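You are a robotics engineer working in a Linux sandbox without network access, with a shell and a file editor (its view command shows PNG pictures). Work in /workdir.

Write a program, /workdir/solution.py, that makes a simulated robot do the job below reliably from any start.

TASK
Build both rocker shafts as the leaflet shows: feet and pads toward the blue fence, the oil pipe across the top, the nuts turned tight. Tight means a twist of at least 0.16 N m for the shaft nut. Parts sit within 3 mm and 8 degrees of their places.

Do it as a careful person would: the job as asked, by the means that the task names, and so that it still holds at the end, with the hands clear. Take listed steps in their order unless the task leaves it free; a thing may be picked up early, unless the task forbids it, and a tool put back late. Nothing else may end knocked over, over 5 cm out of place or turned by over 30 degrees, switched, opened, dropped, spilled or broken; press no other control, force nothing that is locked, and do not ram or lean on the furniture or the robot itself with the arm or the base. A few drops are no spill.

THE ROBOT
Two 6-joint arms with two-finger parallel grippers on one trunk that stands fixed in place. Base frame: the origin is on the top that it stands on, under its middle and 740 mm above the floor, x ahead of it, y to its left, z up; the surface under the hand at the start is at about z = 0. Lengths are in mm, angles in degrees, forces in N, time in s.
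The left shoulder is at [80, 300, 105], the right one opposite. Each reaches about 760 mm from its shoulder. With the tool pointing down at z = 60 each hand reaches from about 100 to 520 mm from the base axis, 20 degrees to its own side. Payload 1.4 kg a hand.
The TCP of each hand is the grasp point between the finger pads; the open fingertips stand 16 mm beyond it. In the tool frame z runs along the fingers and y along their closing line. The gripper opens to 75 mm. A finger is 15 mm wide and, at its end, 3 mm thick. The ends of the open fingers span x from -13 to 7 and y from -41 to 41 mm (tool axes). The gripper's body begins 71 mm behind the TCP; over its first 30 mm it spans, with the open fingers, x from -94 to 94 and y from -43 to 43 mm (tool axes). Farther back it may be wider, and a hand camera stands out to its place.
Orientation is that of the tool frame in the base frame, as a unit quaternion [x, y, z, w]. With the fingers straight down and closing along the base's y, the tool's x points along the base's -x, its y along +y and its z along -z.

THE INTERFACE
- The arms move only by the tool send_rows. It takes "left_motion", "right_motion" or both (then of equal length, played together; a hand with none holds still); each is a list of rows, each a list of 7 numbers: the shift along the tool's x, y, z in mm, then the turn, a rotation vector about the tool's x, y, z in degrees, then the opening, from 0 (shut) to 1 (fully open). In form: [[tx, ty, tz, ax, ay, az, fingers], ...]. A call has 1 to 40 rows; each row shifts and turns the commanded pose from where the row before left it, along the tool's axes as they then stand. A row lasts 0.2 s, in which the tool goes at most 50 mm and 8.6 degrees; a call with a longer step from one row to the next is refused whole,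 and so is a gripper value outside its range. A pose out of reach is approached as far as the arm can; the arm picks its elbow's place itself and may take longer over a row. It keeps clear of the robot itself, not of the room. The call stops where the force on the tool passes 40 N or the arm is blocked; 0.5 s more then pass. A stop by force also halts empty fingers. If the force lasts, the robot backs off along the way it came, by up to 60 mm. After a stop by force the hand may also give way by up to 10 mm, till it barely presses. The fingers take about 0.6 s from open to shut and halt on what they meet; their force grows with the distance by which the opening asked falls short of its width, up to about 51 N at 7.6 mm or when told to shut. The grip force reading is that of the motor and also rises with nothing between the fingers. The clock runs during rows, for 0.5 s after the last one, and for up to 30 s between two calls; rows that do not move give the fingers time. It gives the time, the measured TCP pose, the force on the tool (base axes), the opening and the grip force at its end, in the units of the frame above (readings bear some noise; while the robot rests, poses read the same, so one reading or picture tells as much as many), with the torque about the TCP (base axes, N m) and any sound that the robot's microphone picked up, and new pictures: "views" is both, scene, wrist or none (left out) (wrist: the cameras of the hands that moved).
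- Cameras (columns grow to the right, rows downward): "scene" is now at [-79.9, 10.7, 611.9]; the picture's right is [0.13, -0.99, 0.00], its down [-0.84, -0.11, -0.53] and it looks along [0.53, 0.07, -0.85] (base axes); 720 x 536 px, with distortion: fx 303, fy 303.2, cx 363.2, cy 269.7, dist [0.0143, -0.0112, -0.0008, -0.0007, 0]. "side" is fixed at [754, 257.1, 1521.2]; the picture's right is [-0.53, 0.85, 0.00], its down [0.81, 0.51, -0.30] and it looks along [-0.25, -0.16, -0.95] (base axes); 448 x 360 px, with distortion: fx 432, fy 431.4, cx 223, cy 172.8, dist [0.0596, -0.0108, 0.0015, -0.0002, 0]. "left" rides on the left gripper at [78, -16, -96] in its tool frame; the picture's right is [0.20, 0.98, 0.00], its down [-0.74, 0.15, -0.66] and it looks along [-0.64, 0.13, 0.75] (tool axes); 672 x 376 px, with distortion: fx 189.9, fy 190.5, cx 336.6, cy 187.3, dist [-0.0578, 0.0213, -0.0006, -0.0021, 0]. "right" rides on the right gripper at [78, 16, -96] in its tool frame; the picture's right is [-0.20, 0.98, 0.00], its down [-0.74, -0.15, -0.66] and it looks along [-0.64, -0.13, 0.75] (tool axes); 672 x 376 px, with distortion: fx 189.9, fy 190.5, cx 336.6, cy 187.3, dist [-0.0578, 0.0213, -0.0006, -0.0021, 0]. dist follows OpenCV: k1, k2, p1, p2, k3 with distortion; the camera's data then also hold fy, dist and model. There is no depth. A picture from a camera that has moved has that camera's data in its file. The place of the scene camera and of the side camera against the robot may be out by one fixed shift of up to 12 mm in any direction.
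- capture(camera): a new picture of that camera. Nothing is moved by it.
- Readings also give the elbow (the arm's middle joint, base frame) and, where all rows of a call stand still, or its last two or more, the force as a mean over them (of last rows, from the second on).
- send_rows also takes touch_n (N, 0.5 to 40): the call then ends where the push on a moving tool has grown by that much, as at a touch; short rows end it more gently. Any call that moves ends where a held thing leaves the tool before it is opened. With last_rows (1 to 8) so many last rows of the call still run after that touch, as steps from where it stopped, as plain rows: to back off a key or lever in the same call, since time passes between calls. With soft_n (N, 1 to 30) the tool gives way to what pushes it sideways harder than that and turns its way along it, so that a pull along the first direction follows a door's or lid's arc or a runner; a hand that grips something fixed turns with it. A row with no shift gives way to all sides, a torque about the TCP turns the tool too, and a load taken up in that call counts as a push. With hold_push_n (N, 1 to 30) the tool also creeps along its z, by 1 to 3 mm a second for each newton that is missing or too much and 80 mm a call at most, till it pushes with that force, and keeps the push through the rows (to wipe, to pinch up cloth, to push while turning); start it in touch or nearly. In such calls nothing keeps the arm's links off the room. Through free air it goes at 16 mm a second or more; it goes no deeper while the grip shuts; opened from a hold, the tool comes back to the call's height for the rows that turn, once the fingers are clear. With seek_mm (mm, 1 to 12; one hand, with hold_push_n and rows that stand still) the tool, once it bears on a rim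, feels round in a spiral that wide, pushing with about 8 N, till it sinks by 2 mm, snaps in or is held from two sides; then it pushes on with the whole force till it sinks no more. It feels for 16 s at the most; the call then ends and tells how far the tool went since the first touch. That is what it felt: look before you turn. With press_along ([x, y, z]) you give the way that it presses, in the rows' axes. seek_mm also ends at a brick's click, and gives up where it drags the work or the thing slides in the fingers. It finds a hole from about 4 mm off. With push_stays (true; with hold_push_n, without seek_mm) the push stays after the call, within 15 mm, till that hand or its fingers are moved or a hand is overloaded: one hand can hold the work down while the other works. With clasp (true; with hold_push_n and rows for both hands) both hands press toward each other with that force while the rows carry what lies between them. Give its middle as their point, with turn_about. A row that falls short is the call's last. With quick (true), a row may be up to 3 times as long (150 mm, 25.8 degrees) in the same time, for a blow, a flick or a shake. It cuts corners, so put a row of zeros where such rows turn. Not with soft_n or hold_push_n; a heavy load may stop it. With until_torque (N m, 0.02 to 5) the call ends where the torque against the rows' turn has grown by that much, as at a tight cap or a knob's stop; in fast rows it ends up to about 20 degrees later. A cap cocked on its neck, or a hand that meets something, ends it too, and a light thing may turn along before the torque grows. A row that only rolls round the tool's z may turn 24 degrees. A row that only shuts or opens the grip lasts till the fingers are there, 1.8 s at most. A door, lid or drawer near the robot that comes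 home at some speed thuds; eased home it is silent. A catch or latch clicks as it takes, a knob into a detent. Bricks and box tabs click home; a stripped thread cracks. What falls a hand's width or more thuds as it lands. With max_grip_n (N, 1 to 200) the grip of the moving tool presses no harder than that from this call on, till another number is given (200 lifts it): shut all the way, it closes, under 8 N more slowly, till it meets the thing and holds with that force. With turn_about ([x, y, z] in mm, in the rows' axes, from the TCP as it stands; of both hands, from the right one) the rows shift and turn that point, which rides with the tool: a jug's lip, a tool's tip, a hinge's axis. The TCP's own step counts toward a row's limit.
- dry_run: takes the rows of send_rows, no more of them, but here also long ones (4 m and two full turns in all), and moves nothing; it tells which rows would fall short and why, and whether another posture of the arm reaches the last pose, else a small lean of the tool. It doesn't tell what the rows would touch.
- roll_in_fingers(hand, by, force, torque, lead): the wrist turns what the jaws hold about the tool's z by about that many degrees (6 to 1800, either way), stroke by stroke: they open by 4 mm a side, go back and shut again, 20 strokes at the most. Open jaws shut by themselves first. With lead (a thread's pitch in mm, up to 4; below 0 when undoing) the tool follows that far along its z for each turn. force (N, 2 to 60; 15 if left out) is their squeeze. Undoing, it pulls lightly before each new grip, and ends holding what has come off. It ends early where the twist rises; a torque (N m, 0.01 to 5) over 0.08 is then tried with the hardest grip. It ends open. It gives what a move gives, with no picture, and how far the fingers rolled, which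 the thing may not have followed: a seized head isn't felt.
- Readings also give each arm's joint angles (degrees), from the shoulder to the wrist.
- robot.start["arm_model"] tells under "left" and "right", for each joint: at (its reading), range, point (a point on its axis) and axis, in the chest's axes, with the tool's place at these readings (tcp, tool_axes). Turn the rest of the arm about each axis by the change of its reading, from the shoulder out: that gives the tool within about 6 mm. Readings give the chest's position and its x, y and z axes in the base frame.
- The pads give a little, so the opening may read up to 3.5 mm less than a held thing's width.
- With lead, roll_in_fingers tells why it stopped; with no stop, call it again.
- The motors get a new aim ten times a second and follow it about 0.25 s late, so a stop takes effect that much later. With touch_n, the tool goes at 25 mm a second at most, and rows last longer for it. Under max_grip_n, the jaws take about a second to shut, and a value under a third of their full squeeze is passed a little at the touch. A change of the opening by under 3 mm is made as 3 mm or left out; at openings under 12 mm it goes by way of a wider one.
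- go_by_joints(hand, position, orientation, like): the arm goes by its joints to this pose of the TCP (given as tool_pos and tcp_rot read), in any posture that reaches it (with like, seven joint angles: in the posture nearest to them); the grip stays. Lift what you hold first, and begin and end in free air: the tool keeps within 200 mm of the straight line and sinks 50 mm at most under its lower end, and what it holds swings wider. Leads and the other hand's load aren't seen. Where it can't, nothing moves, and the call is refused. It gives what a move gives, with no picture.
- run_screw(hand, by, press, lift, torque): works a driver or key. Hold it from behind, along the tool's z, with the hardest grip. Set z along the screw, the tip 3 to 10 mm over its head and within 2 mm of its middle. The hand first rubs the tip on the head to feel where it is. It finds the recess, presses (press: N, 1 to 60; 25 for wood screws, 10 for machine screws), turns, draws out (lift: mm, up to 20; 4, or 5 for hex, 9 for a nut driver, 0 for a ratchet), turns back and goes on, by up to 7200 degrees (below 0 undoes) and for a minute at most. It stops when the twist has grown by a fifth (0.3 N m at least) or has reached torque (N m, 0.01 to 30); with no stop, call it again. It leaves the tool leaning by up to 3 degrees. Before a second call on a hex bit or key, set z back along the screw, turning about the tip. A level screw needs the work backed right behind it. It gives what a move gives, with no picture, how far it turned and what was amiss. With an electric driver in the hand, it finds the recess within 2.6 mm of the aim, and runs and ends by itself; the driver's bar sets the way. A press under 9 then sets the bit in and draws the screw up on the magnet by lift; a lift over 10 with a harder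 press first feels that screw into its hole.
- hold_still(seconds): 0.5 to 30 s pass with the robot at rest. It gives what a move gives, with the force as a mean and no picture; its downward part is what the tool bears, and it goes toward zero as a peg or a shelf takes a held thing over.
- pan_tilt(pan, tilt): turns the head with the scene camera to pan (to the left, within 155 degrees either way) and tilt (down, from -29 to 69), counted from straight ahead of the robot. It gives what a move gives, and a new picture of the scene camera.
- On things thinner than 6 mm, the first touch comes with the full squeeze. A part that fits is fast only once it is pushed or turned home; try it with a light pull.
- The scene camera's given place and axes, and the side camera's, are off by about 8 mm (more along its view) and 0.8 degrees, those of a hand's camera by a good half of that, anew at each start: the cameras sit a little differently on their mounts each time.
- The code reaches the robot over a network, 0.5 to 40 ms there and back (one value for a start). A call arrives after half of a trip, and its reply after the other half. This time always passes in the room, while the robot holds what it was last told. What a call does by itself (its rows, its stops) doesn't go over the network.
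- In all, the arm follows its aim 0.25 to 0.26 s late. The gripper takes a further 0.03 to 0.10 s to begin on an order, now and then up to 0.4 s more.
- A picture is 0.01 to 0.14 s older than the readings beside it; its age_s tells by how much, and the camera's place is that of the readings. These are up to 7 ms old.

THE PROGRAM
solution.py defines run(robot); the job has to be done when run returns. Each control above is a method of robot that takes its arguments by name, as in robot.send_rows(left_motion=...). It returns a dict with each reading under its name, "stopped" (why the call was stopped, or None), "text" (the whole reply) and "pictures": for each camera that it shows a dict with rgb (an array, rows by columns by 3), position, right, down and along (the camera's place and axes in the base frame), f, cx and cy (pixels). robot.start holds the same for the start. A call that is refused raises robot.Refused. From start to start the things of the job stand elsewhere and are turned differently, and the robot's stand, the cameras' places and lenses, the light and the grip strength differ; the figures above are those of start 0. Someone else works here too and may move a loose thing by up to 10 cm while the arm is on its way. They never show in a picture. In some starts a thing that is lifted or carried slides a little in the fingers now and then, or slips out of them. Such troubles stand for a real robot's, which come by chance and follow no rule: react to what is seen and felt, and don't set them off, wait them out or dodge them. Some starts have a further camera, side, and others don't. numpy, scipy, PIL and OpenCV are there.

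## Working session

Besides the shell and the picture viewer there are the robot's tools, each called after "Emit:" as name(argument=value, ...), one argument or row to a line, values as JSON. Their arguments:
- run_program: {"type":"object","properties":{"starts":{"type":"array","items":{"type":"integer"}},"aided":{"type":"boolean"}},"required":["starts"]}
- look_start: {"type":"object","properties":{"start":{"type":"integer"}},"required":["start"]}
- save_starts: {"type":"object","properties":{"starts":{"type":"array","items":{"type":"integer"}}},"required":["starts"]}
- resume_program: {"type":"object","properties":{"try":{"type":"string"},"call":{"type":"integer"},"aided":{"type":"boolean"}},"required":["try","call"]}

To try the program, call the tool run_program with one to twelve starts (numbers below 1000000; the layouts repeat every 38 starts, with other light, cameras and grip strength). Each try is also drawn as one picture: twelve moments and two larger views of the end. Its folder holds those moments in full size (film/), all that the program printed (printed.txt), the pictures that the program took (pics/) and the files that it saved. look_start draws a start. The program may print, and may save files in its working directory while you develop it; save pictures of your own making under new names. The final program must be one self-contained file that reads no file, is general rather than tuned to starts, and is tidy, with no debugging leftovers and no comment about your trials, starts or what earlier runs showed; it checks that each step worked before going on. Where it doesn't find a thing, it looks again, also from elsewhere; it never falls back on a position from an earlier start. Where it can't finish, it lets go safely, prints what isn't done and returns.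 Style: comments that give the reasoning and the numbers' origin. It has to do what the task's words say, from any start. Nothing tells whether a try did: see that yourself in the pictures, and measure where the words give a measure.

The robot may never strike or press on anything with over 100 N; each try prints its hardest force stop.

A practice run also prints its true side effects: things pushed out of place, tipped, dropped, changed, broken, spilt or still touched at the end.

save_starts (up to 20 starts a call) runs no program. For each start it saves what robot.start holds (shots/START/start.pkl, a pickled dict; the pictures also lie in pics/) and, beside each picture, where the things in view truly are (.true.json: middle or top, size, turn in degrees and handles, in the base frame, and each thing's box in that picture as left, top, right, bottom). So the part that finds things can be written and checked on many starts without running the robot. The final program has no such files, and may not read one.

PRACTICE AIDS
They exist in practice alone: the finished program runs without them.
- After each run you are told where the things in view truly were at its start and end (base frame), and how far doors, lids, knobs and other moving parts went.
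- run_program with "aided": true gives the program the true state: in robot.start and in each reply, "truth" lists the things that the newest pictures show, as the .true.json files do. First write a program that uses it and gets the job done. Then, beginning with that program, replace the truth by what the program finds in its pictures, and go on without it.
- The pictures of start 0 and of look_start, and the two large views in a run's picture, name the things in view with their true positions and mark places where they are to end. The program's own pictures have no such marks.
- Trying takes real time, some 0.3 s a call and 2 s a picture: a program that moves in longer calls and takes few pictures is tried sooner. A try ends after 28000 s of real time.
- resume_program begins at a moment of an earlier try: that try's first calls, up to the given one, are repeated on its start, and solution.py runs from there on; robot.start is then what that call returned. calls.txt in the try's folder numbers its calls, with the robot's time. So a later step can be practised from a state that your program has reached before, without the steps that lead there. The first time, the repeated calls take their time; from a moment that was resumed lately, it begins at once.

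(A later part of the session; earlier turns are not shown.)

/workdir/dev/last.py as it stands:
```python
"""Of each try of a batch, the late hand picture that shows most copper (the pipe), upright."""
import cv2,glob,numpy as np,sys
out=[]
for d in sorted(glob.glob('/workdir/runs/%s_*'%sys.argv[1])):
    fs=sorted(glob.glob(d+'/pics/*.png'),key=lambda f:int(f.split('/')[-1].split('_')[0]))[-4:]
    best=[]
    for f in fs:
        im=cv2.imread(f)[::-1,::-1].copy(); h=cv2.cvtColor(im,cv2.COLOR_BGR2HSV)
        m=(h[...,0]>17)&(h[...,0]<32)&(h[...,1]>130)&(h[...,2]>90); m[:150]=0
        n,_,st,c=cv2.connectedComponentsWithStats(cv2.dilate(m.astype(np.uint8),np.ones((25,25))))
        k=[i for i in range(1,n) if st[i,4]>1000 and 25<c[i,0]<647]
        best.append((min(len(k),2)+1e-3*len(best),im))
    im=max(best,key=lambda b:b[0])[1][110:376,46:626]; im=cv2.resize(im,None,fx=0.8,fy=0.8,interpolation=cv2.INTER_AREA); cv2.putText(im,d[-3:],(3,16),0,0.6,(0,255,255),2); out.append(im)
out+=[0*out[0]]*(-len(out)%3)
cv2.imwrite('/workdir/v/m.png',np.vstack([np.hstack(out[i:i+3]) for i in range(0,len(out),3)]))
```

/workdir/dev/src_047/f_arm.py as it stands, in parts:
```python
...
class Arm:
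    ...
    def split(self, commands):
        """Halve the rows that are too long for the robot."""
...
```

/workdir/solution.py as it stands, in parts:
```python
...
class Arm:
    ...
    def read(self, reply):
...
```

View /workdir/v/m.png

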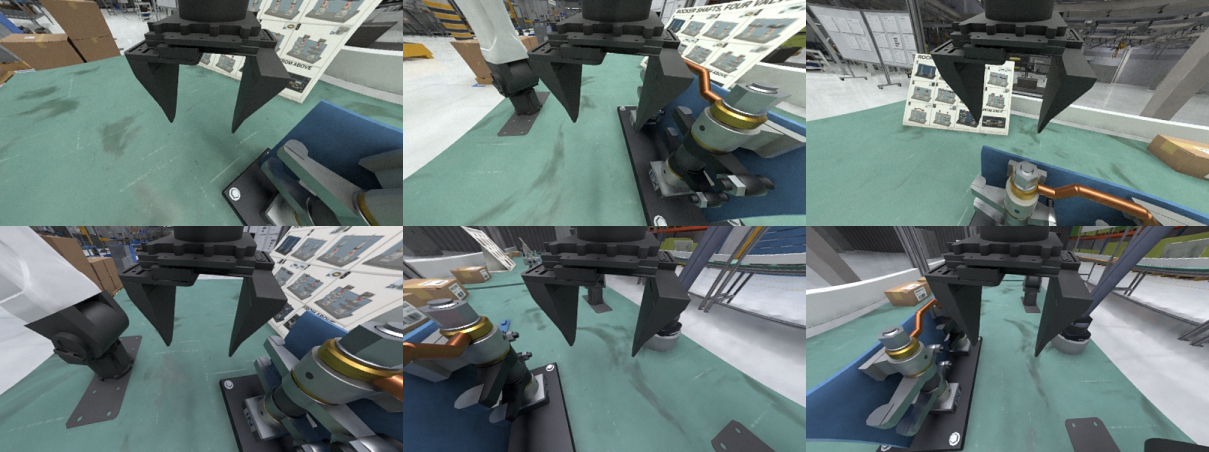

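Emit:
run_program(
  starts=[556,557,558,559,560,561,562,563,564,565,566,567],
)

```text
start 556: the program ran to its end; ended at 2247 s after 962 calls; force stops 0; side effects: none; picture: runs/049_start556/film.png
truly, at the start (base frame, mm): shaft pedestal middle [209.0, 5.0, 11.0], turned 21.0 degrees; thrust washer middle [450.0, -27.0, 14.0], turned -90.0 degrees; inlet rocker middle [536.0, 239.0, 8.0], turned 121.0 degrees; spacer sleeve middle [361.0, -225.0, 12.0], turned 42.0 degrees; inlet rocker middle [554.0, 96.0, 8.0], turned 18.0 degrees; thrust washer middle [450.0, -89.0, 14.0], turned -90.0 degrees; shaft pedestal middle [646.0, -12.0, 11.0], turned -107.0 degrees; shaft pedestal middle [165.0, -166.0, 11.0], turned 106.0 degrees; thrust washer middle [450.0, -151.0, 14.0], turned -90.0 degrees; exhaust rocker middle [154.0, 512.0, 8.0], turned -90.0 degrees; spacer sleeve middle [168.0, -98.0, 12.0], turned -30.0 degrees; exhaust rocker middle [353.0, 556.0, 8.0], turned -150.0 degrees; thrust washer middle [450.0, -213.0, 14.0], turned -90.0 degrees; shaft pedestal middle [531.0, -51.0, 11.0], turned 110.0 degrees; oil pipe middle [226.0, 283.0, 12.0], turned 86.0 degrees; shaft nut middle [217.0, 470.0, 8.0], turned 166.0 degrees
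truly, at the end (base frame, mm): shaft pedestal middle [366.0, 85.0, 51.0], turned -90.0 degrees; thrust washer middle [360.0, 215.0, 64.0], turned -104.0 degrees; inlet rocker middle [361.0, 224.0, 114.0], turned -90.0 degrees; spacer sleeve middle [360.0, 85.0, 94.0], turned 42.0 degrees; inlet rocker middle [361.0, 223.0, 74.0], turned -90.0 degrees; thrust washer middle [360.0, 85.0, 64.0], turned -105.0 degrees; shaft pedestal middle [366.0, 85.0, 137.0], turned -89.0 degrees; shaft pedestal middle [366.0, 215.0, 51.0], turned -90.0 degrees; thrust washer middle [360.0, 215.0, 124.0], turned -75.0 degrees; exhaust rocker middle [361.0, 90.0, 74.0], turned -90.0 degrees; spacer sleeve middle [360.0, 215.0, 94.0], turned -45.0 degrees; exhaust rocker middle [361.0, 90.0, 114.0], turned -89.0 degrees; thrust washer middle [360.0, 85.0, 124.0], turned -45.0 degrees; shaft pedestal middle [366.0, 215.0, 137.0], turned -91.0 degrees; oil pipe middle [359.0, 150.0, 161.0], turned 90.0 degrees; shaft nut middle [360.0, 85.0, 166.0], turned 164.0 degrees
A nut is tight, at 0.55 N m.
A nut is tight, at 0.51 N m.

start 557: the program ran to its end; ended at 2694 s after 1068 calls; force stops 0; side effects: none; picture: runs/049_start557/film.png
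truly, at the start (base frame, mm): shaft pedestal middle [511.0, -14.0, 11.0], turned 149.0 degrees; thrust washer middle [450.0, -127.0, 14.0], turned -90.0 degrees; inlet rocker middle [129.0, 123.0, 8.0], turned -177.0 degrees; spacer sleeve middle [374.0, -166.0, 12.0], turned 127.0 degrees; inlet rocker middle [441.0, 269.0, 8.0], turned -74.0 degrees; thrust washer middle [450.0, -189.0, 14.0], turned -90.0 degrees; shaft pedestal middle [71.0, -83.0, 11.0], turned 81.0 degrees; shaft pedestal middle [534.0, -380.0, 11.0], turned 44.0 degrees; thrust washer middle [450.0, -251.0, 14.0], turned -90.0 degrees; exhaust rocker middle [330.0, 321.0, 8.0], turned 113.0 degrees; spacer sleeve middle [603.0, -56.0, 12.0], turned -31.0 degrees; exhaust rocker middle [195.0, 283.0, 8.0], turned 96.0 degrees; thrust washer middle [450.0, -313.0, 14.0], turned -90.0 degrees; shaft pedestal middle [353.0, -343.0, 11.0], turned -66.0 degrees; oil pipe middle [180.0, -60.0, 12.0], turned -135.0 degrees; shaft nut middle [257.0, 103.0, 8.0], turned 141.0 degrees
truly, at the end (base frame, mm): shaft pedestal middle [366.0, -15.0, 137.0], turned -91.0 degrees; thrust washer middle [360.0, 115.0, 124.0], turned -120.0 degrees; inlet rocker middle [361.0, 123.0, 74.0], turned -90.0 degrees; spacer sleeve middle [360.0, 115.0, 94.0], turned 156.0 degrees; inlet rocker middle [361.0, 123.0, 114.0], turned -90.0 degrees; thrust washer middle [360.0, -15.0, 64.0], turned -74.0 degrees; shaft pedestal middle [366.0, 115.0, 51.0], turned -91.0 degrees; shaft pedestal middle [366.0, 115.0, 137.0], turned -91.0 degrees; thrust washer middle [360.0, -15.0, 124.0], turned -45.0 degrees; exhaust rocker middle [361.0, -11.0, 74.0], turned -90.0 degrees; spacer sleeve middle [360.0, -15.0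, 94.0], turned -46.0 degrees; exhaust rocker middle [361.0, -10.0, 114.0], turned -90.0 degrees; thrust washer middle [360.0, 115.0, 64.0], turned -44.0 degrees; shaft pedestal middle [366.0, -15.0, 51.0], turned -90.0 degrees; oil pipe middle [359.0, 49.0, 161.0], turned -90.0 degrees; shaft nut middle [360.0, -15.0, 166.0], turned 165.0 degrees
Trying again, as the inlet rocker isn't where it was.
Trying again, as the right arm was stopped: stopped in row 40 (right hand): the held thing left the tool; the commanded pose is now the measured one.
Trying again, as the left arm was stopped: stopped in row 6 (left hand): the held thing left the tool; the commanded pose is now the measured one.
A nut is tight, at 0.55 N m.
A nut is tight, at 0.44 N m.

start 558: the program ran to its end; ended at 2240 s after 933 calls; force stops 0; side effects: none; picture: runs/049_start558/film.png
truly, at the start (base frame, mm): shaft pedestal middle [322.0, -247.0, 11.0], turned 34.0 degrees; thrust washer middle [400.0, -77.0, 14.0], turned -90.0 degrees; inlet rocker middle [161.0, 398.0, 8.0], turned -26.0 degrees; spacer sleeve middle [219.0, -1.0, 12.0], turned -148.0 degrees; inlet rocker middle [301.0, 348.0, 8.0], turned -106.0 degrees; thrust washer middle [400.0, -139.0, 14.0], turned -90.0 degrees; shaft pedestal middle [437.0, 49.0, 11.0], turned 168.0 degrees; shaft pedestal middle [477.0, -60.0, 11.0], turned -73.0 degrees; thrust washer middle [400.0, -201.0, 14.0], turned -90.0 degrees; exhaust rocker middle [256.0, 505.0, 8.0], turned 3.0 degrees; spacer sleeve middle [134.0, -225.0, 12.0], turned 42.0 degrees; exhaust rocker middle [411.0, 311.0, 8.0], turned 140.0 degrees; thrust washer middle [400.0, -263.0, 14.0], turned -90.0 degrees; shaft pedestal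 middle [165.0, -100.0, 11.0], turned -23.0 degrees; oil pipe middle [153.0, 178.0, 12.0], turned -171.0 degrees; shaft nut middle [236.0, 272.0, 8.0], turned 177.0 degrees
truly, at the end (base frame, mm): shaft pedestal middle [316.0, 35.0, 137.0], turned -89.0 degrees; thrust washer middle [310.0, 165.0, 64.0], turned -120.0 degrees; inlet rocker middle [311.0, 173.0, 114.0], turned -89.0 degrees; spacer sleeve middle [310.0, 165.0, 94.0], turned -163.0 degrees; inlet rocker middle [311.0, 173.0, 74.0], turned -91.0 degrees; thrust washer middle [310.0, 35.0, 64.0], turned -106.0 degrees; shaft pedestal middle [316.0, 165.0, 51.0], turned -90.0 degrees; shaft pedestal middle [316.0, 35.0, 51.0], turned -90.0 degrees; thrust washer middle [310.0, 165.0, 124.0], turned -89.0 degrees; exhaust rocker middle [311.0, 39.0, 74.0], turned -90.0 degrees; spacer sleeve middle [310.0, 35.0, 94.0], turned 86.0 degrees; exhaust rocker middle [311.0, 40.0, 114.0], turned -90.0 degrees; thrust washer middle [310.0, 35.0, 124.0], turned -46.0 degrees; shaft pedestal middle [316.0, 165.0, 137.0], turned -91.0 degrees; oil pipe middle [309.0, 100.0, 161.0], turned 90.0 degrees; shaft nut middle [310.0, 35.0, 166.0], turned 102.0 degrees
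Trying again, as the sleeve isn't where it was.
A nut is tight, at 0.49 N m.
A nut is tight, at 0.41 N m.

start 559: the program ran to its end; ended at 2148 s after 908 calls; force stops 0; side effects: none; picture: runs/049_start559/film.png
truly, at the start (base frame, mm): shaft pedestal middle [235.0, -261.0, 11.0], turned -126.0 degrees; thrust washer middle [450.0, -127.0, 14.0], turned -90.0 degrees; inlet rocker middle [194.0, 208.0, 8.0], turned 8.0 degrees; spacer sleeve middle [239.0, -137.0, 12.0], turned 11.0 degrees; inlet rocker middle [387.0, 320.0, 8.0], turned 11.0 degrees; thrust washer middle [450.0, -189.0, 14.0], turned -90.0 degrees; shaft pedestal middle [192.0, 118.0, 11.0], turned -39.0 degrees; shaft pedestal middle [325.0, -141.0, 11.0], turned 27.0 degrees; thrust washer middle [450.0, -251.0, 14.0], turned -90.0 degrees; exhaust rocker middle [507.0, 107.0, 8.0], turned -133.0 degrees; spacer sleeve middle [529.0, -197.0, 12.0], turned 4.0 degrees; exhaust rocker middle [255.0, 471.0, 8.0], turned 80.0 degrees; thrust washer middle [450.0, -313.0, 14.0], turned -90.0 degrees; shaft pedestal middle [357.0, -400.0, 11.0], turned -78.0 degrees; oil pipe middle [257.0, 21.0, 12.0], turned -90.0 degrees; shaft nut middle [285.0, 239.0, 8.0], turned -148.0 degrees
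truly, at the end (base frame, mm): shaft pedestal middle [366.0, 115.0, 137.0], turned -90.0 degrees; thrust washer middle [360.0, -15.0, 64.0], turned -150.0 degrees; inlet rocker middle [361.0, 123.0, 114.0], turned -90.0 degrees; spacer sleeve middle [360.0, 115.0, 94.0], turned 117.0 degrees; inlet rocker middle [361.0, 123.0, 74.0], turned -90.0 degrees; thrust washer middle [360.0, 115.0, 124.0], turned -45.0 degrees; shaft pedestal middle [366.0, 115.0, 51.0], turned -91.0 degrees; shaft pedestal middle [366.0, -15.0, 137.0], turned -89.0 degrees; thrust washer middle [360.0, -15.0, 124.0], turned -45.0 degrees; exhaust rocker middle [361.0, -10.0, 114.0], turned -90.0 degrees; spacer sleeve middle [360.0, -15.0, 94.0], turned 20.0 degrees; exhaust rocker middle [361.0, -11.0, 74.0], turned -90.0 degrees; shaft pedestal middle [366.0, -15.0, 51.0], turned -90.0 degrees; oil pipe middle [359.0, 50.0, 161.0], turned -90.0 degrees; shaft nut middle [360.0, 115.0, 166.0], turned 161.0 degrees; shaft nut middle [360.0, -15.0, 166.0], turned 102.0 degrees
Trying again, as the inlet rocker isn't where it was.
A nut is tight, at 0.50 N m.
A nut is tight, at 0.47 N m.

start 560: the program ran to its end; ended at 2363 s after 988 calls; force stops 0; side effects: none; picture: runs/049_start560/film.png
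truly, at the start (base frame, mm): shaft pedestal middle [443.0, -400.0, 11.0], turned -111.0 degrees; thrust washer middle [450.0, -77.0, 14.0], turned -90.0 degrees; inlet rocker middle [90.0, 139.0, 8.0], turned 114.0 degrees; spacer sleeve middle [517.0, -126.0, 12.0], turned -101.0 degrees; inlet rocker middle [397.0, 354.0, 8.0], turned 56.0 degrees; thrust washer middle [450.0, -139.0, 14.0], turned -90.0 degrees; shaft pedestal middle [671.0, -209.0, 11.0], turned 95.0 degrees; shaft pedestal middle [265.0, -10.0, 11.0], turned 143.0 degrees; thrust washer middle [450.0, -201.0, 14.0], turned -90.0 degrees; exhaust rocker middle [222.0, 311.0, 8.0], turned 175.0 degrees; spacer sleeve middle [118.0, -95.0, 12.0], turned 3.0 degrees; exhaust rocker middle [254.0, 542.0, 8.0], turned 56.0 degrees; thrust washer middle [450.0, -263.0, 14.0], turned -90.0 degrees; shaft pedestal middle [272.0, -186.0, 11.0], turned -26.0 degrees; oil pipe middle [277.0, -99.0, 12.0], turned 18.0 degrees; shaft nut middle [179.0, 240.0, 8.0], turned -60.0 degrees
truly, at the end (base frame, mm): shaft pedestal middle [366.0, 35.0, 51.0], turned -90.0 degrees; thrust washer middle [360.0, 165.0, 64.0], turned -165.0 degrees; inlet rocker middle [361.0, 174.0, 114.0], turned -90.0 degrees; spacer sleeve middle [360.0, 35.0, 94.0], turned -149.0 degrees; inlet rocker middle [361.0, 173.0, 74.0], turned -90.0 degrees; thrust washer middle [360.0, 35.0, 64.0], turned -75.0 degrees; shaft pedestal middle [366.0, 35.0, 137.0], turned -90.0 degrees; shaft pedestal middle [366.0, 165.0, 51.0], turned -89.0 degrees; thrust washer middle [360.0, 165.0, 124.0], turned -90.0 degrees; exhaust rocker middle [361.0, 40.0, 114.0], turned -89.0 degrees; spacer sleeve middle [360.0, 165.0, 94.0],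 turned 151.0 degrees; exhaust rocker middle [361.0, 39.0, 74.0], turned -90.0 degrees; thrust washer middle [360.0, 35.0, 124.0], turned -15.0 degrees; shaft pedestal middle [366.0, 165.0, 137.0], turned -89.0 degrees; oil pipe middle [359.0, 99.0, 161.0], turned -90.0 degrees; shaft nut middle [360.0, 35.0, 166.0], turned -76.0 degrees
Trying again, as the right arm was stopped: stopped in row 8 (right hand): the held thing left the tool; the commanded pose is now the measured one.
A nut is tight, at 0.54 N m.
A nut is tight, at 0.45 N m.

start 561: the program ran to its end; ended at 2350 s after 990 calls; force stops 0; side effects: none; picture: runs/049_start561/film.png
truly, at the start (base frame, mm): shaft pedestal middle [241.0, -139.0, 11.0], turned -166.0 degrees; thrust washer middle [450.0, -427.0, 14.0], turned -90.0 degrees; inlet rocker middle [153.0, -149.0, 8.0], turned -118.0 degrees; spacer sleeve middle [281.0, -536.0, 12.0], turned 162.0 degrees; inlet rocker middle [500.0, 65.0, 8.0], turned 8.0 degrees; thrust washer middle [450.0, -489.0, 14.0], turned -90.0 degrees; shaft pedestal middle [542.0, -316.0, 11.0], turned 142.0 degrees; shaft pedestal middle [304.0, -463.0, 11.0], turned -36.0 degrees; thrust washer middle [450.0, -551.0, 14.0], turned -90.0 degrees; exhaust rocker middle [147.0, 58.0, 8.0], turned -117.0 degrees; spacer sleeve middle [239.0, -583.0, 12.0], turned -87.0 degrees; exhaust rocker middle [370.0, 143.0, 8.0], turned -86.0 degrees; thrust washer middle [450.0, -613.0, 14.0], turned -90.0 degrees; shaft pedestal middle [490.0, -201.0, 11.0], turned 118.0 degrees; oil pipe middle [283.0, -316.0, 12.0], turned -86.0 degrees; shaft nut middle [415.0, -18.0, 8.0], turned -132.0 degrees
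truly, at the end (base frame, mm): shaft pedestal middle [366.0, -315.0, 51.0], turned -90.0 degrees; thrust washer middle [360.0, -185.0, 124.0], turned -62.0 degrees; inlet rocker middle [361.0, -177.0, 74.0], turned -91.0 degrees; spacer sleeve middle [360.0, -185.0, 94.0], turned 163.0 degrees; inlet rocker middle [361.0, -177.0, 114.0], turned -92.0 degrees; thrust washer middle [360.0, -315.0, 64.0], turned -90.0 degrees; shaft pedestal middle [366.0, -185.0, 137.0], turned -90.0 degrees; shaft pedestal middle [366.0, -185.0, 51.0], turned -92.0 degrees; thrust washer middle [360.0, -185.0, 64.0], turned -90.0 degrees; exhaust rocker middle [361.0, -311.0, 114.0], turned -90.0 degrees; spacer sleeve middle [360.0, -315.0, 94.0], turned -102.0 degrees; exhaust rocker middle [361.0, -311.0, 74.0], turned -90.0 degrees; thrust washer middle [360.0, -315.0, 124.0], turned -135.0 degrees; shaft pedestal middle [366.0, -315.0, 137.0], turned -88.0 degrees; oil pipe middle [360.0, -250.0, 161.0], turned -91.0 degrees; shaft nut middle [360.0, -315.0, 166.0], turned 164.0 degrees
Trying again, as the left arm was stopped: stopped in row 7 (left hand): the held thing left the tool; the commanded pose is now the measured one.
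A nut is tight, at 0.54 N m.
A nut is tight, at 0.45 N m.

start 562: the program ran to its end; ended at 2504 s after 1037 calls; force stops 0; side effects: none; picture: runs/049_start562/film.png
truly, at the start (base frame, mm): shaft pedestal middle [348.0, -284.0, 11.0], turned -132.0 degrees; thrust washer middle [450.0, -227.0, 14.0], turned -90.0 degrees; inlet rocker middle [158.0, 148.0, 8.0], turned -131.0 degrees; spacer sleeve middle [209.0, -113.0, 12.0], turned -173.0 degrees; inlet rocker middle [213.0, 5.0, 8.0], turned -6.0 degrees; thrust washer middle [450.0, -289.0, 14.0], turned -90.0 degrees; shaft pedestal middle [504.0, 14.0, 11.0], turned -91.0 degrees; shaft pedestal middle [281.0, -526.0, 11.0], turned -114.0 degrees; thrust washer middle [450.0, -351.0, 14.0], turned -90.0 degrees; exhaust rocker middle [310.0, 312.0, 8.0], turned 148.0 degrees; spacer sleeve middle [578.0, -357.0, 12.0], turned 61.0 degrees; exhaust rocker middle [324.0, 153.0, 8.0], turned -154.0 degrees; thrust washer middle [450.0, -413.0, 14.0], turned -90.0 degrees; shaft pedestal middle [242.0, -427.0, 11.0], turned 55.0 degrees; oil pipe middle [205.0, -233.0, 12.0], turned 60.0 degrees; shaft nut middle [477.0, 209.0, 8.0], turned -139.0 degrees
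truly, at the end (base frame, mm): shaft pedestal middle [366.0, -115.0, 51.0], turned -92.0 degrees; thrust washer middle [360.0, -115.0, 64.0], turned -90.0 degrees; inlet rocker middle [361.0, 24.0, 114.0], turned -90.0 degrees; spacer sleeve middle [360.0, -115.0, 94.0], turned -129.0 degrees; inlet rocker middle [361.0, 23.0, 74.0], turned -90.0 degrees; thrust washer middle [360.0, 15.0, 124.0], turned -44.0 degrees; shaft pedestal middle [366.0, -115.0, 137.0], turned -88.0 degrees; shaft pedestal middle [366.0, 15.0, 51.0], turned -90.0 degrees; thrust washer middle [360.0, -115.0, 124.0], turned -43.0 degrees; exhaust rocker middle [361.0, -111.0, 114.0], turned -91.0 degrees; spacer sleeve middle [360.0, 15.0, 94.0], turned 76.0 degrees; exhaust rocker middle [361.0, -111.0, 74.0], turned -91.0 degrees; thrust washer middle [360.0, 15.0, 64.0], turned -75.0 degrees; shaft pedestal middle [366.0, 15.0, 137.0], turned -90.0 degrees; oil pipe middle [359.0, -50.0, 161.0], turned 90.0 degrees; shaft nut middle [360.0, 15.0, 166.0], turned 157.0 degrees
Trying again, as the inlet rocker isn't where it was.
Trying again, as the inlet rocker doesn't sit in the fingers as it should.
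A nut is tight, at 0.63 N m.
A nut is tight, at 0.45 N m.

start 563: the program ran to its end; ended at 2626 s after 1031 calls; force stops 0; side effects: none; picture: runs/049_start563/film.png
truly, at the start (base frame, mm): shaft pedestal middle [268.0, -115.0, 11.0], turned 18.0 degrees; thrust washer middle [450.0, -27.0, 14.0], turned -90.0 degrees; inlet rocker middle [142.0, 424.0, 8.0], turned 38.0 degrees; spacer sleeve middle [581.0, -171.0, 12.0], turned 110.0 degrees; inlet rocker middle [352.0, 431.0, 8.0], turned -112.0 degrees; thrust washer middle [450.0, -89.0, 14.0], turned -90.0 degrees; shaft pedestal middle [258.0, 153.0, 11.0], turned -89.0 degrees; shaft pedestal middle [162.0, 97.0, 11.0], turned 14.0 degrees; thrust washer middle [450.0, -151.0, 14.0], turned -90.0 degrees; exhaust rocker middle [195.0, 581.0, 8.0], turned 46.0 degrees; spacer sleeve middle [350.0, -103.0, 12.0], turned -128.0 degrees; exhaust rocker middle [192.0, 303.0, 8.0], turned 110.0 degrees; thrust washer middle [450.0, -213.0, 14.0], turned -90.0 degrees; shaft pedestal middle [351.0, -28.0, 11.0], turned -7.0 degrees; oil pipe middle [566.0, 188.0, 12.0], turned 168.0 degrees; shaft nut middle [350.0, 539.0, 8.0], turned -146.0 degrees
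truly, at the end (base frame, mm): shaft pedestal middle [366.0, 85.0, 51.0], turned -90.0 degrees; thrust washer middle [360.0, 215.0, 64.0], turned -105.0 degrees; inlet rocker middle [361.0, 223.0, 114.0], turned -90.0 degrees; spacer sleeve middle [360.0, 85.0, 94.0], turned 98.0 degrees; inlet rocker middle [361.0, 223.0, 74.0], turned -90.0 degrees; thrust washer middle [360.0, 85.0, 64.0], turned -90.0 degrees; shaft pedestal middle [366.0, 215.0, 51.0], turned -91.0 degrees; shaft pedestal middle [366.0, 215.0, 137.0], turned -90.0 degrees; thrust washer middle [360.0, 215.0, 124.0], turned -90.0 degrees; exhaust rocker middle [361.0, 89.0, 74.0], turned -91.0 degrees; spacer sleeve middle [360.0, 215.0, 94.0], turned -143.0 degrees; exhaust rocker middle [361.0, 89.0, 114.0], turned -90.0 degrees; thrust washer middle [360.0, 85.0, 124.0], turned -45.0 degrees; shaft pedestal middle [366.0, 85.0, 137.0], turned -89.0 degrees; oil pipe middle [360.0, 150.0, 161.0], turned 89.0 degrees; shaft nut middle [360.0, 215.0, 166.0], turned 162.0 degrees
Trying again, as the right arm was stopped: stopped in row 7 (right hand): the held thing left the tool; the commanded pose is now the measured one.
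Trying again, as the exhaust rocker isn't where it was.
Trying again, as the left arm was stopped: stopped in row 9 (left hand): the held thing left the tool; the commanded pose is now the measured one.
A nut is tight, at 0.45 N m.
A nut is tight, at 0.48 N m.

start 564: the program ran to its end; ended at 2121 s after 939 calls; force stops 0; side effects: none; picture: runs/049_start564/film.png
truly, at the start (base frame, mm): shaft pedestal middle [310.0, -222.0, 11.0], turned -81.0 degrees; thrust washer middle [450.0, -127.0, 14.0], turned -90.0 degrees; inlet rocker middle [242.0, 488.0, 8.0], turned -85.0 degrees; spacer sleeve middle [163.0, -140.0, 12.0], turned 92.0 degrees; inlet rocker middle [457.0, 361.0, 8.0], turned -125.0 degrees; thrust washer middle [450.0, -189.0, 14.0], turned -90.0 degrees; shaft pedestal middle [153.0, 7.0, 11.0], turned -141.0 degrees; shaft pedestal middle [485.0, -41.0, 11.0], turned -168.0 degrees; thrust washer middle [450.0, -251.0, 14.0], turned -90.0 degrees; exhaust rocker middle [282.0, 319.0, 8.0], turned 142.0 degrees; spacer sleeve middle [347.0, -290.0, 12.0], turned 164.0 degrees; exhaust rocker middle [261.0, 201.0, 8.0], turned -124.0 degrees; thrust washer middle [450.0, -313.0, 14.0], turned -90.0 degrees; shaft pedestal middle [203.0, -340.0, 11.0], turned -40.0 degrees; oil pipe middle [269.0, 36.0, 12.0], turned -86.0 degrees; shaft nut middle [554.0, 53.0, 8.0], turned -134.0 degrees
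truly, at the end (base frame, mm): shaft pedestal middle [366.0, -15.0, 51.0], turned -90.0 degrees; thrust washer middle [360.0, 115.0, 64.0], turned -75.0 degrees; inlet rocker middle [361.0, 123.0, 74.0], turned -90.0 degrees; spacer sleeve middle [360.0, 115.0, 94.0], turned -133.0 degrees; inlet rocker middle [361.0, 124.0, 114.0], turned -89.0 degrees; thrust washer middle [360.0, -15.0, 64.0], turned -76.0 degrees; shaft pedestal middle [366.0, 115.0, 51.0], turned -89.0 degrees; shaft pedestal middle [366.0, 115.0, 137.0], turned -89.0 degrees; thrust washer middle [360.0, 115.0, 124.0], turned -45.0 degrees; exhaust rocker middle [361.0, -10.0, 114.0], turned -89.0 degrees; spacer sleeve middle [360.0, -15.0, 94.0], turned 179.0 degrees; exhaust rocker middle [361.0, -11.0, 74.0], turned -91.0 degrees; thrust washer middle [360.0, -15.0, 124.0], turned -45.0 degrees; shaft pedestal middle [366.0, -15.0, 137.0], turned -91.0 degrees; oil pipe middle [359.0, 50.0, 161.0], turned -90.0 degrees; shaft nut middle [360.0, -15.0, 166.0], turned 45.0 degrees
A nut is tight, at 0.49 N m.
A nut is tight, at 0.42 N m.

start 565: the program ran to its end; ended at 2151 s after 901 calls; force stops 0; side effects: none; picture: runs/049_start565/film.png
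truly, at the start (base frame, mm): shaft pedestal middle [369.0, -276.0, 11.0], turned -168.0 degrees; thrust washer middle [450.0, -177.0, 14.0], turned -90.0 degrees; inlet rocker middle [335.0, 239.0, 8.0], turned -128.0 degrees; spacer sleeve middle [281.0, -115.0, 12.0], turned 99.0 degrees; inlet rocker middle [460.0, 194.0, 8.0], turned -9.0 degrees; thrust washer middle [450.0, -239.0, 14.0], turned -90.0 degrees; shaft pedestal middle [560.0, -151.0, 11.0], turned 144.0 degrees; shaft pedestal middle [217.0, -205.0, 11.0], turned 1.0 degrees; thrust washer middle [450.0, -301.0, 14.0], turned -90.0 degrees; exhaust rocker middle [216.0, 365.0, 8.0], turned -129.0 degrees; spacer sleeve middle [321.0, -206.0, 12.0], turned 80.0 degrees; exhaust rocker middle [387.0, 367.0, 8.0], turned -39.0 degrees; thrust washer middle [450.0, -363.0, 14.0], turned -90.0 degrees; shaft pedestal middle [533.0, -282.0, 11.0], turned -7.0 degrees; oil pipe middle [182.0, 30.0, 12.0], turned -93.0 degrees; shaft nut middle [488.0, 306.0, 8.0], turned 44.0 degrees
truly, at the end (base frame, mm): shaft pedestal middle [366.0, 65.0, 51.0], turned -89.0 degrees; thrust washer middle [360.0, 65.0, 124.0], turned -120.0 degrees; inlet rocker middle [361.0, 74.0, 114.0], turned -90.0 degrees; spacer sleeve middle [360.0, 65.0, 94.0], turned 84.0 degrees; inlet rocker middle [361.0, 73.0, 74.0], turned -90.0 degrees; thrust washer middle [360.0, -65.0, 64.0], turned -72.0 degrees; shaft pedestal middle [366.0, -65.0, 137.0], turned -90.0 degrees; shaft pedestal middle [366.0, 65.0, 137.0], turned -90.0 degrees; thrust washer middle [360.0, 65.0, 64.0], turned -75.0 degrees; exhaust rocker middle [361.0, -60.0, 114.0], turned -89.0 degrees; spacer sleeve middle [360.0, -65.0, 94.0],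 turned 125.0 degrees; exhaust rocker middle [361.0, -61.0, 74.0], turned -93.0 degrees; thrust washer middle [360.0, -65.0, 124.0], turned -45.0 degrees; shaft pedestal middle [366.0, -65.0, 51.0], turned -89.0 degrees; oil pipe middle [360.0, 1.0, 161.0], turned -91.0 degrees; shaft nut middle [360.0, 65.0, 166.0], turned -22.0 degrees
Trying again, as the left arm was stopped: stopped in row 11 (left hand): the held thing left the tool; the commanded pose is now the measured one.
A nut is tight, at 0.58 N m.
A nut is tight, at 0.44 N m.

start 566: the program ran to its end; ended at 2222 s after 952 calls; force stops 0; side effects: none; picture: runs/049_start566/film.png
truly, at the start (base frame, mm): shaft pedestal middle [554.0, 71.0, 11.0], turned -140.0 degrees; thrust washer middle [450.0, -127.0, 14.0], turned -90.0 degrees; inlet rocker middle [327.0, 295.0, 8.0], turned 107.0 degrees; spacer sleeve middle [343.0, -354.0, 12.0], turned 24.0 degrees; inlet rocker middle [130.0, 61.0, 8.0], turned 126.0 degrees; thrust washer middle [450.0, -189.0, 14.0], turned -90.0 degrees; shaft pedestal middle [85.0, -89.0, 11.0], turned -162.0 degrees; shaft pedestal middle [616.0, -312.0, 11.0], turned 36.0 degrees; thrust washer middle [450.0, -251.0, 14.0], turned -90.0 degrees; exhaust rocker middle [344.0, 481.0, 8.0], turned -96.0 degrees; spacer sleeve middle [395.0, -254.0, 12.0], turned 153.0 degrees; exhaust rocker middle [257.0, 133.0, 8.0], turned -150.0 degrees; thrust washer middle [450.0, -313.0, 14.0], turned -90.0 degrees; shaft pedestal middle [193.0, -273.0, 11.0], turned 87.0 degrees; oil pipe middle [252.0, -36.0, 12.0], turned 72.0 degrees; shaft nut middle [452.0, 242.0, 8.0], turned 52.0 degrees
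truly, at the end (base frame, mm): shaft pedestal middle [366.0, 115.0, 51.0], turned -90.0 degrees; thrust washer middle [360.0, 115.0, 64.0], turned -60.0 degrees; inlet rocker middle [361.0, 124.0, 114.0], turned -90.0 degrees; spacer sleeve middle [360.0, 115.0, 94.0], turned 83.0 degrees; inlet rocker middle [361.0, 123.0, 74.0], turned -90.0 degrees; thrust washer middle [360.0, -15.0, 64.0], turned -74.0 degrees; shaft pedestal middle [366.0, -15.0, 51.0], turned -91.0 degrees; shaft pedestal middle [366.0, -15.0, 137.0], turned -88.0 degrees; thrust washer middle [360.0, 115.0, 124.0], turned -45.0 degrees; exhaust rocker middle [361.0, -10.0, 114.0], turned -88.0 degrees; spacer sleeve middle [360.0, -15.0, 94.0], turned 168.0 degrees; exhaust rocker middle [361.0, -11.0, 74.0], turned -91.0 degrees; thrust washer middle [360.0, -15.0, 124.0], turned -45.0 degrees; shaft pedestal middle [366.0, 115.0, 137.0], turned -91.0 degrees; oil pipe middle [359.0, 49.0, 161.0], turned 90.0 degrees; shaft nut middle [360.0, 115.0, 166.0], turned 41.0 degrees
Trying again, as the right arm was stopped: stopped in row 7 (right hand): the held thing left the tool; the commanded pose is now the measured one.
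A nut is tight, at 0.44 N m.
A nut is tight, at 0.47 N m.

start 567: the program ran to its end; ended at 2313 s after 979 calls; force stops 0; side effects: none; picture: runs/049_start567/film.png
truly, at the start (base frame, mm): shaft pedestal middle [95.0, 40.0, 11.0], turned 10.0 degrees; thrust washer middle [450.0, -177.0, 14.0], turned -90.0 degrees; inlet rocker middle [503.0, 30.0, 8.0], turned 99.0 degrees; spacer sleeve middle [273.0, -157.0, 12.0], turned -169.0 degrees; inlet rocker middle [382.0, 447.0, 8.0], turned 142.0 degrees; thrust washer middle [450.0, -239.0, 14.0], turned -90.0 degrees; shaft pedestal middle [539.0, -122.0, 11.0], turned -166.0 degrees; shaft pedestal middle [373.0, -307.0, 11.0], turned -158.0 degrees; thrust washer middle [450.0, -301.0, 14.0], turned -90.0 degrees; exhaust rocker middle [436.0, 245.0, 8.0], turned 76.0 degrees; spacer sleeve middle [259.0, -254.0, 12.0], turned -66.0 degrees; exhaust rocker middle [313.0, 245.0, 8.0], turned 3.0 degrees; thrust washer middle [450.0, -363.0, 14.0], turned -90.0 degrees; shaft pedestal middle [502.0, -427.0, 11.0], turned 13.0 degrees; oil pipe middle [218.0, -19.0, 12.0], turned 16.0 degrees; shaft nut middle [192.0, 167.0, 8.0], turned 82.0 degrees
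truly, at the end (base frame, mm): shaft pedestal middle [366.0, 65.0, 137.0], turned -91.0 degrees; thrust washer middle [360.0, -65.0, 124.0], turned -61.0 degrees; inlet rocker middle [361.0, 73.0, 114.0], turned -90.0 degrees; spacer sleeve middle [360.0, -65.0, 94.0], turned 100.0 degrees; inlet rocker middle [361.0, 73.0, 74.0], turned -90.0 degrees; thrust washer middle [360.0, 65.0, 64.0], turned -62.0 degrees; shaft pedestal middle [366.0, -65.0, 51.0], turned -91.0 degrees; shaft pedestal middle [366.0, 65.0, 51.0], turned -89.0 degrees; thrust washer middle [360.0, 65.0, 124.0], turned -46.0 degrees; exhaust rocker middle [361.0, -60.0, 114.0], turned -90.0 degrees; spacer sleeve middle [360.0, 65.0, 94.0], turned -52.0 degrees; exhaust rocker middle [361.0, -61.0, 74.0], turned -90.0 degrees; thrust washer middle [360.0, -65.0, 64.0], turned -91.0 degrees; shaft pedestal middle [366.0, -65.0, 137.0], turned -91.0 degrees; oil pipe middle [360.0, 0.0, 161.0], turned 89.0 degrees; shaft nut middle [360.0, -65.0, 166.0], turned 43.0 degrees
Trying again, as the right arm fell short.
A nut is tight, at 0.53 N m.
A nut is tight, at 0.48 N m.
```

Emit:
run_program(
  starts=[568,569],
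)

```text
start 568: the program ran to its end; ended at 2048 s after 922 calls; force stops 0; side effects: none; picture: runs/050_start568/film.png
truly, at the start (base frame, mm): shaft pedestal middle [192.0, -145.0, 11.0], turned 47.0 degrees; thrust washer middle [450.0, -177.0, 14.0], turned -90.0 degrees; inlet rocker middle [288.0, 241.0, 8.0], turned 156.0 degrees; spacer sleeve middle [185.0, -234.0, 12.0], turned -84.0 degrees; inlet rocker middle [449.0, 344.0, 8.0], turned 6.0 degrees; thrust washer middle [450.0, -239.0, 14.0], turned -90.0 degrees; shaft pedestal middle [373.0, -365.0, 11.0], turned -45.0 degrees; shaft pedestal middle [326.0, -190.0, 11.0], turned 66.0 degrees; thrust washer middle [450.0, -301.0, 14.0], turned -90.0 degrees; exhaust rocker middle [478.0, 129.0, 8.0], turned 112.0 degrees; spacer sleeve middle [443.0, -428.0, 12.0], turned 52.0 degrees; exhaust rocker middle [145.0, 214.0, 8.0], turned -93.0 degrees; thrust washer middle [450.0, -363.0, 14.0], turned -90.0 degrees; shaft pedestal middle [620.0, -251.0, 11.0], turned -148.0 degrees; oil pipe middle [223.0, 50.0, 12.0], turned 65.0 degrees; shaft nut middle [506.0, 22.0, 8.0], turned -162.0 degrees
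truly, at the end (base frame, mm): shaft pedestal middle [366.0, -65.0, 137.0], turned -90.0 degrees; thrust washer middle [360.0, 65.0, 64.0], turned -135.0 degrees; inlet rocker middle [361.0, 74.0, 114.0], turned -90.0 degrees; spacer sleeve middle [360.0, 65.0, 94.0], turned -24.0 degrees; inlet rocker middle [361.0, 73.0, 74.0], turned -90.0 degrees; thrust washer middle [360.0, -65.0, 64.0], turned -90.0 degrees; shaft pedestal middle [366.0, 65.0, 51.0], turned -89.0 degrees; shaft pedestal middle [366.0, 65.0, 137.0], turned -91.0 degrees; thrust washer middle [360.0, 65.0, 124.0], turned -45.0 degrees; exhaust rocker middle [361.0, -61.0, 74.0], turned -90.0 degrees; spacer sleeve middle [360.0, -65.0, 94.0], turned 36.0 degrees; exhaust rocker middle [361.0, -61.0, 114.0], turned -92.0 degrees; thrust washer middle [360.0, -65.0, 124.0], turned -45.0 degrees; shaft pedestal middle [366.0, -65.0, 51.0], turned -90.0 degrees; oil pipe middle [359.0, 0.0, 161.0], turned 90.0 degrees; shaft nut middle [360.0, -65.0, 166.0], turned 155.0 degrees
A nut is tight, at 0.44 N m.
A nut is tight, at 0.49 N m.

start 569: the program ran to its end; ended at 2467 s after 1005 calls; force stops 0; side effects: none; picture: runs/050_start569/film.png
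truly, at the start (base frame, mm): shaft pedestal middle [532.0, 90.0, 11.0], turned -153.0 degrees; thrust washer middle [450.0, 73.0, 14.0], turned -90.0 degrees; inlet rocker middle [443.0, 527.0, 8.0], turned -178.0 degrees; spacer sleeve middle [510.0, 22.0, 12.0], turned 32.0 degrees; inlet rocker middle [268.0, 463.0, 8.0], turned 97.0 degrees; thrust washer middle [450.0, 11.0, 14.0], turned -90.0 degrees; shaft pedestal middle [331.0, -83.0, 11.0], turned -22.0 degrees; shaft pedestal middle [269.0, 35.0, 11.0], turned 169.0 degrees; thrust washer middle [450.0, -51.0, 14.0], turned -90.0 degrees; exhaust rocker middle [343.0, 515.0, 8.0], turned 83.0 degrees; spacer sleeve middle [343.0, 66.0, 12.0], turned -21.0 degrees; exhaust rocker middle [473.0, 600.0, 8.0], turned -172.0 degrees; thrust washer middle [450.0, -113.0, 14.0], turned -90.0 degrees; shaft pedestal middle [116.0, -13.0, 11.0], turned -136.0 degrees; oil pipe middle [536.0, 236.0, 12.0], turned 144.0 degrees; shaft nut middle [132.0, 620.0, 8.0], turned -116.0 degrees
truly, at the end (base frame, mm): shaft pedestal middle [366.0, 315.0, 137.0], turned -88.0 degrees; thrust washer middle [360.0, 315.0, 64.0], turned -60.0 degrees; inlet rocker middle [361.0, 323.0, 74.0], turned -91.0 degrees; spacer sleeve middle [360.0, 315.0, 94.0], turned 61.0 degrees; inlet rocker middle [362.0, 323.0, 114.0], turned -93.0 degrees; thrust washer middle [360.0, 185.0, 64.0], turned -111.0 degrees; shaft pedestal middle [366.0, 185.0, 137.0], turned -89.0 degrees; shaft pedestal middle [366.0, 315.0, 51.0], turned 90.0 degrees; thrust washer middle [360.0, 315.0, 124.0], turned 44.0 degrees; exhaust rocker middle [361.0, 189.0, 74.0], turned -91.0 degrees; spacer sleeve middle [360.0, 185.0, 94.0], turned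 -51.0 degrees; exhaust rocker middle [361.0, 189.0, 114.0], turned -87.0 degrees; thrust washer middle [360.0, 185.0, 124.0], turned -76.0 degrees; shaft pedestal middle [366.0, 185.0, 51.0], turned -90.0 degrees; oil pipe middle [359.0, 250.0, 161.0], turned 90.0 degrees; shaft nut middle [360.0, 315.0, 166.0], turned -141.0 degrees
Trying again, as the left arm was stopped: stopped in row 6 (left hand): the held thing left the tool; the commanded pose is now the measured one.
Trying again, as the left arm was stopped: stopped in row 24 (left hand): the held thing left the tool; the commanded pose is now the measured one.
Trying again, as the pipe isn't where it was.
A nut is tight, at 0.56 N m.
A nut is tight, at 0.49 N m.
```

```bash
cd /workdir/dev; python last.py '0[45][90]' 2>/dev/null; ls -d ../runs/049_* ../runs/050_* | wc -l; sed -i "s#runs/%s_\*'%sys.argv\[1\])#runs/%s'%sys.argv[1])#" last.py; python - <<'EOF'
import re
s=open('/workdir/dev/last.py').read()
s=s.replace("sorted(glob.glob('/workdir/runs/%s'%sys.argv[1]))","sorted(d for a in sys.argv[1:] for d in glob.glob('/workdir/runs/%s_*'%a))")
open('/workdir/dev/last.py','w').write(s)
EOF
python last.py 049 050; cmp ../solution.py good_047.py && echo "solution is the tested file"; grep -c "held thing left" ../runs/04[789]_*/printed.txt ../runs/050_*/printed.txt | grep -v ":0" | sed 's/.*start//; s#/printed.txt##' | tr '\n' ' '; cat ../runs/04[789]_*/printed.txt ../runs/050_*/printed.txt | sed 's/in row [0-9]*//; s/left\|right/X/g' | cut -c1-110 | sort | uniq -c | sort -k2 | grep -v "A nut"; cat ../runs/04[789]_*/printed.txt ../runs/050_*/printed.txt | grep -o "at 0\.[0-9]*" | sort | sed -n '1p;$p'
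```

```text
14
solution is the tested file
533:2 534:1 541:1 548:2 551:1 553:1 555:1 557:2 560:1 561:1 563:2 565:1 566:1 569:2       2 Trying again, as no inlet rocker is in sight.
      1 Trying again, as the X arm fell short.
      1 Trying again, as the X arm touched something.
      1 Trying again, as the X arm was stopped: stopped  (X hand): the force on the tool passed its limit at 40 N (the
     19 Trying again, as the X arm was stopped: stopped  (X hand): the held thing X the tool; the commanded pose is no
      4 Trying again, as the exhaust rocker isn't where it was.
      1 Trying again, as the fingers met something beside the inlet rocker.
      1 Trying again, as the fingers met something beside the nut.
      1 Trying again, as the fingers missed the inlet rocker.
      1 Trying again, as the fingers missed the pipe.
      1 Trying again, as the inlet rocker doesn't sit in the fingers as it should.
      4 Trying again, as the inlet rocker isn't where it was.
      2 Trying again, as the pedestal isn't where it was.
      1 Trying again, as the pipe isn't where it was.
      1 Trying again, as the sleeve isn't where it was.
at 0.41
at 0.63
```

View /workdir/v/m.png

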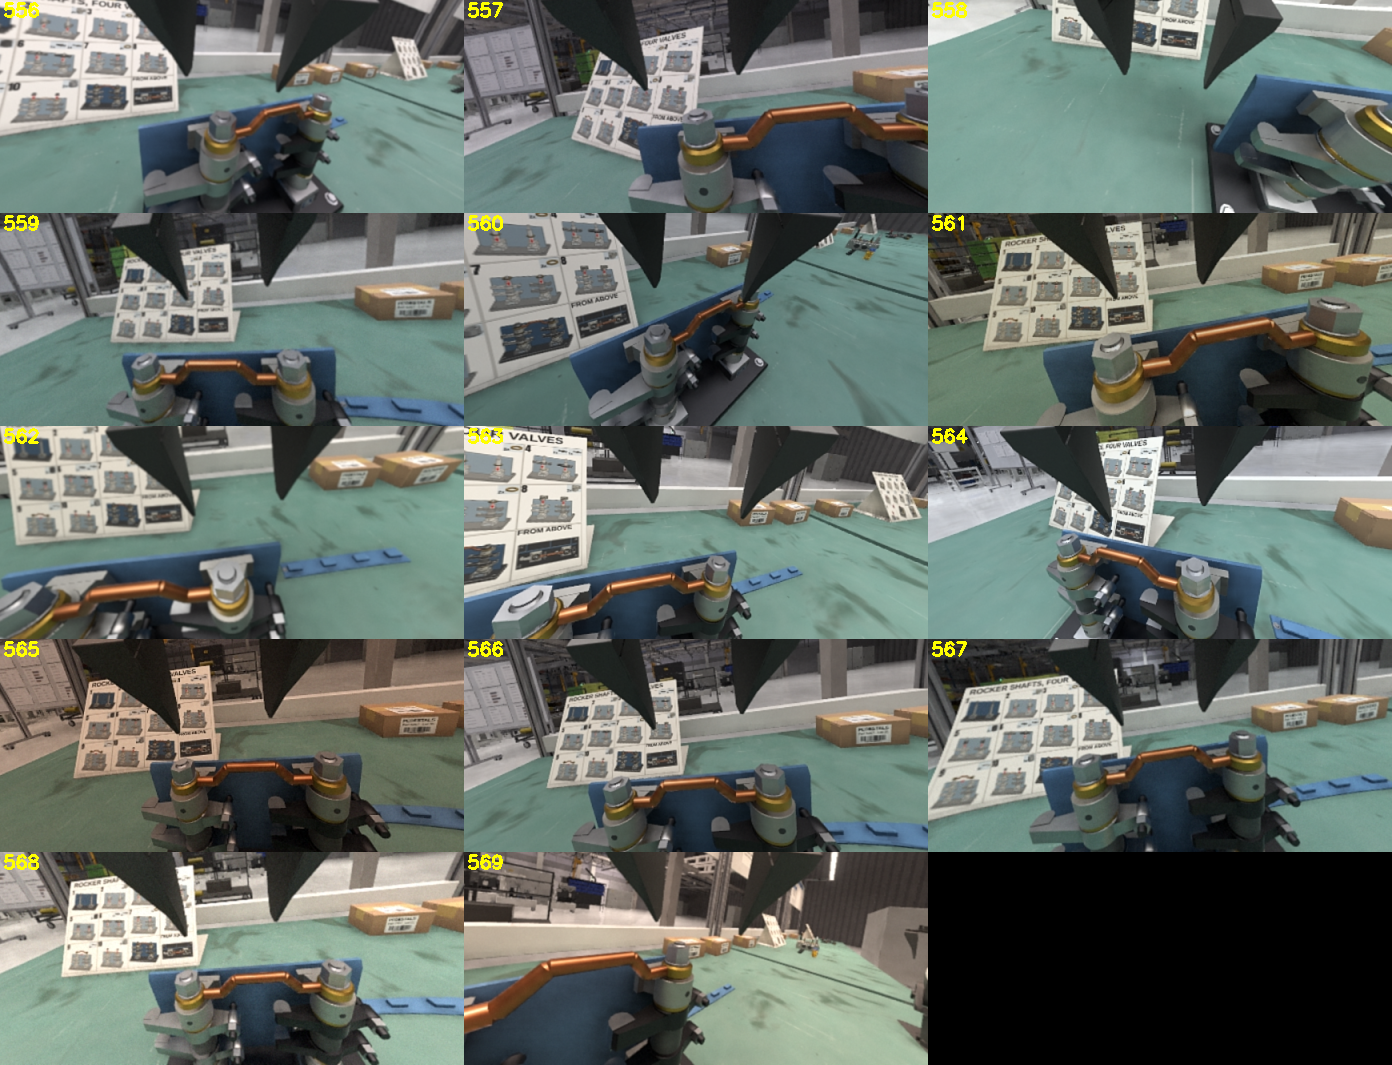

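```bash
cd /workdir/dev; grep -n "pan_tilt" ../runs/050_start569/calls.txt | cut -d: -f2 | awk '{printf $1" "}'; echo; python - <<'EOF'
import cv2,glob,numpy as np
key=lambda f:int(f.split('/')[-1].split('_')[0])
fs=sorted(glob.glob('/workdir/runs/050_start569/pics/*.png'),key=key)
print([f.split('/')[-1][:-4] for f in fs[20:62]])
g=sorted(glob.glob('/workdir/runs/049_start558/pics/*.png'),key=key)
cv2.imwrite('/workdir/v/m.png',np.vstack([np.hstack([cv2.resize(cv2.imread(f)[::-1,::-1],None,fx=.6,fy=.6,interpolation=cv2.INTER_AREA) for f in x]) for x in (g[-3:],fs[-4:-1])]))
EOF
```

```text
1 2 7 8 13 14 15 95 96 101 102 103 632 633 638 639 640 662 663 668 669 670 
['052_right', '057_left', '060_left', '062_left', '066_left', '070_left', '072_left', '075_left', '079_left', '082_left', '085_left', '087_left', '089_left', '092_left', '094_left', '099_left', '103_left', '106_left', '119_scene', '120_scene', '126_scene', '127_scene', '128_scene', '134_left', '136_left', '141_left', '144_left', '147_left', '150_left', '153_left', '164_left', '166_left', '168_left', '172_left', '175_left', '178_left', '180_left', '184_left', '194_left', '199_left', '203_left', '208_left']
```

View /workdir/v/m.png

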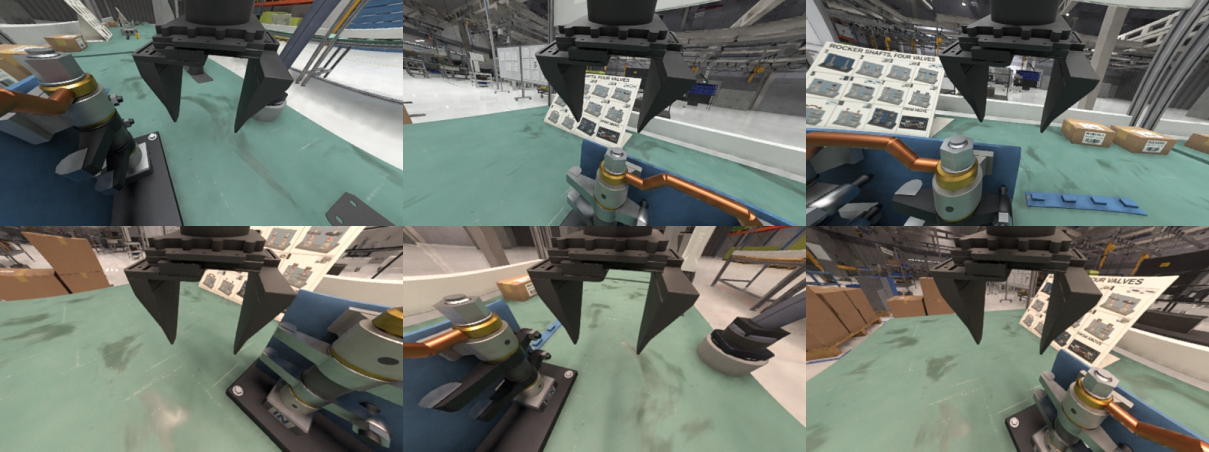

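```bash
cd /workdir/dev; python - <<'EOF'
import cv2,glob,numpy as np
out=[]
for n in (99,103,106,136,141,144,147,150,153,164,172,184):
    im=cv2.imread('/workdir/runs/050_start569/pics/%03d_left.png'%n)[::-1,::-1][100:376,136:536].copy()
    im=cv2.resize(im,None,fx=.85,fy=.85,interpolation=cv2.INTER_AREA); cv2.putText(im,str(n),(3,16),0,0.6,(0,255,255),2); out.append(im)
cv2.imwrite('/workdir/v/m.png',np.vstack([np.hstack(out[i:i+4]) for i in range(0,12,4)]))
EOF
```

```text
(no output)
```

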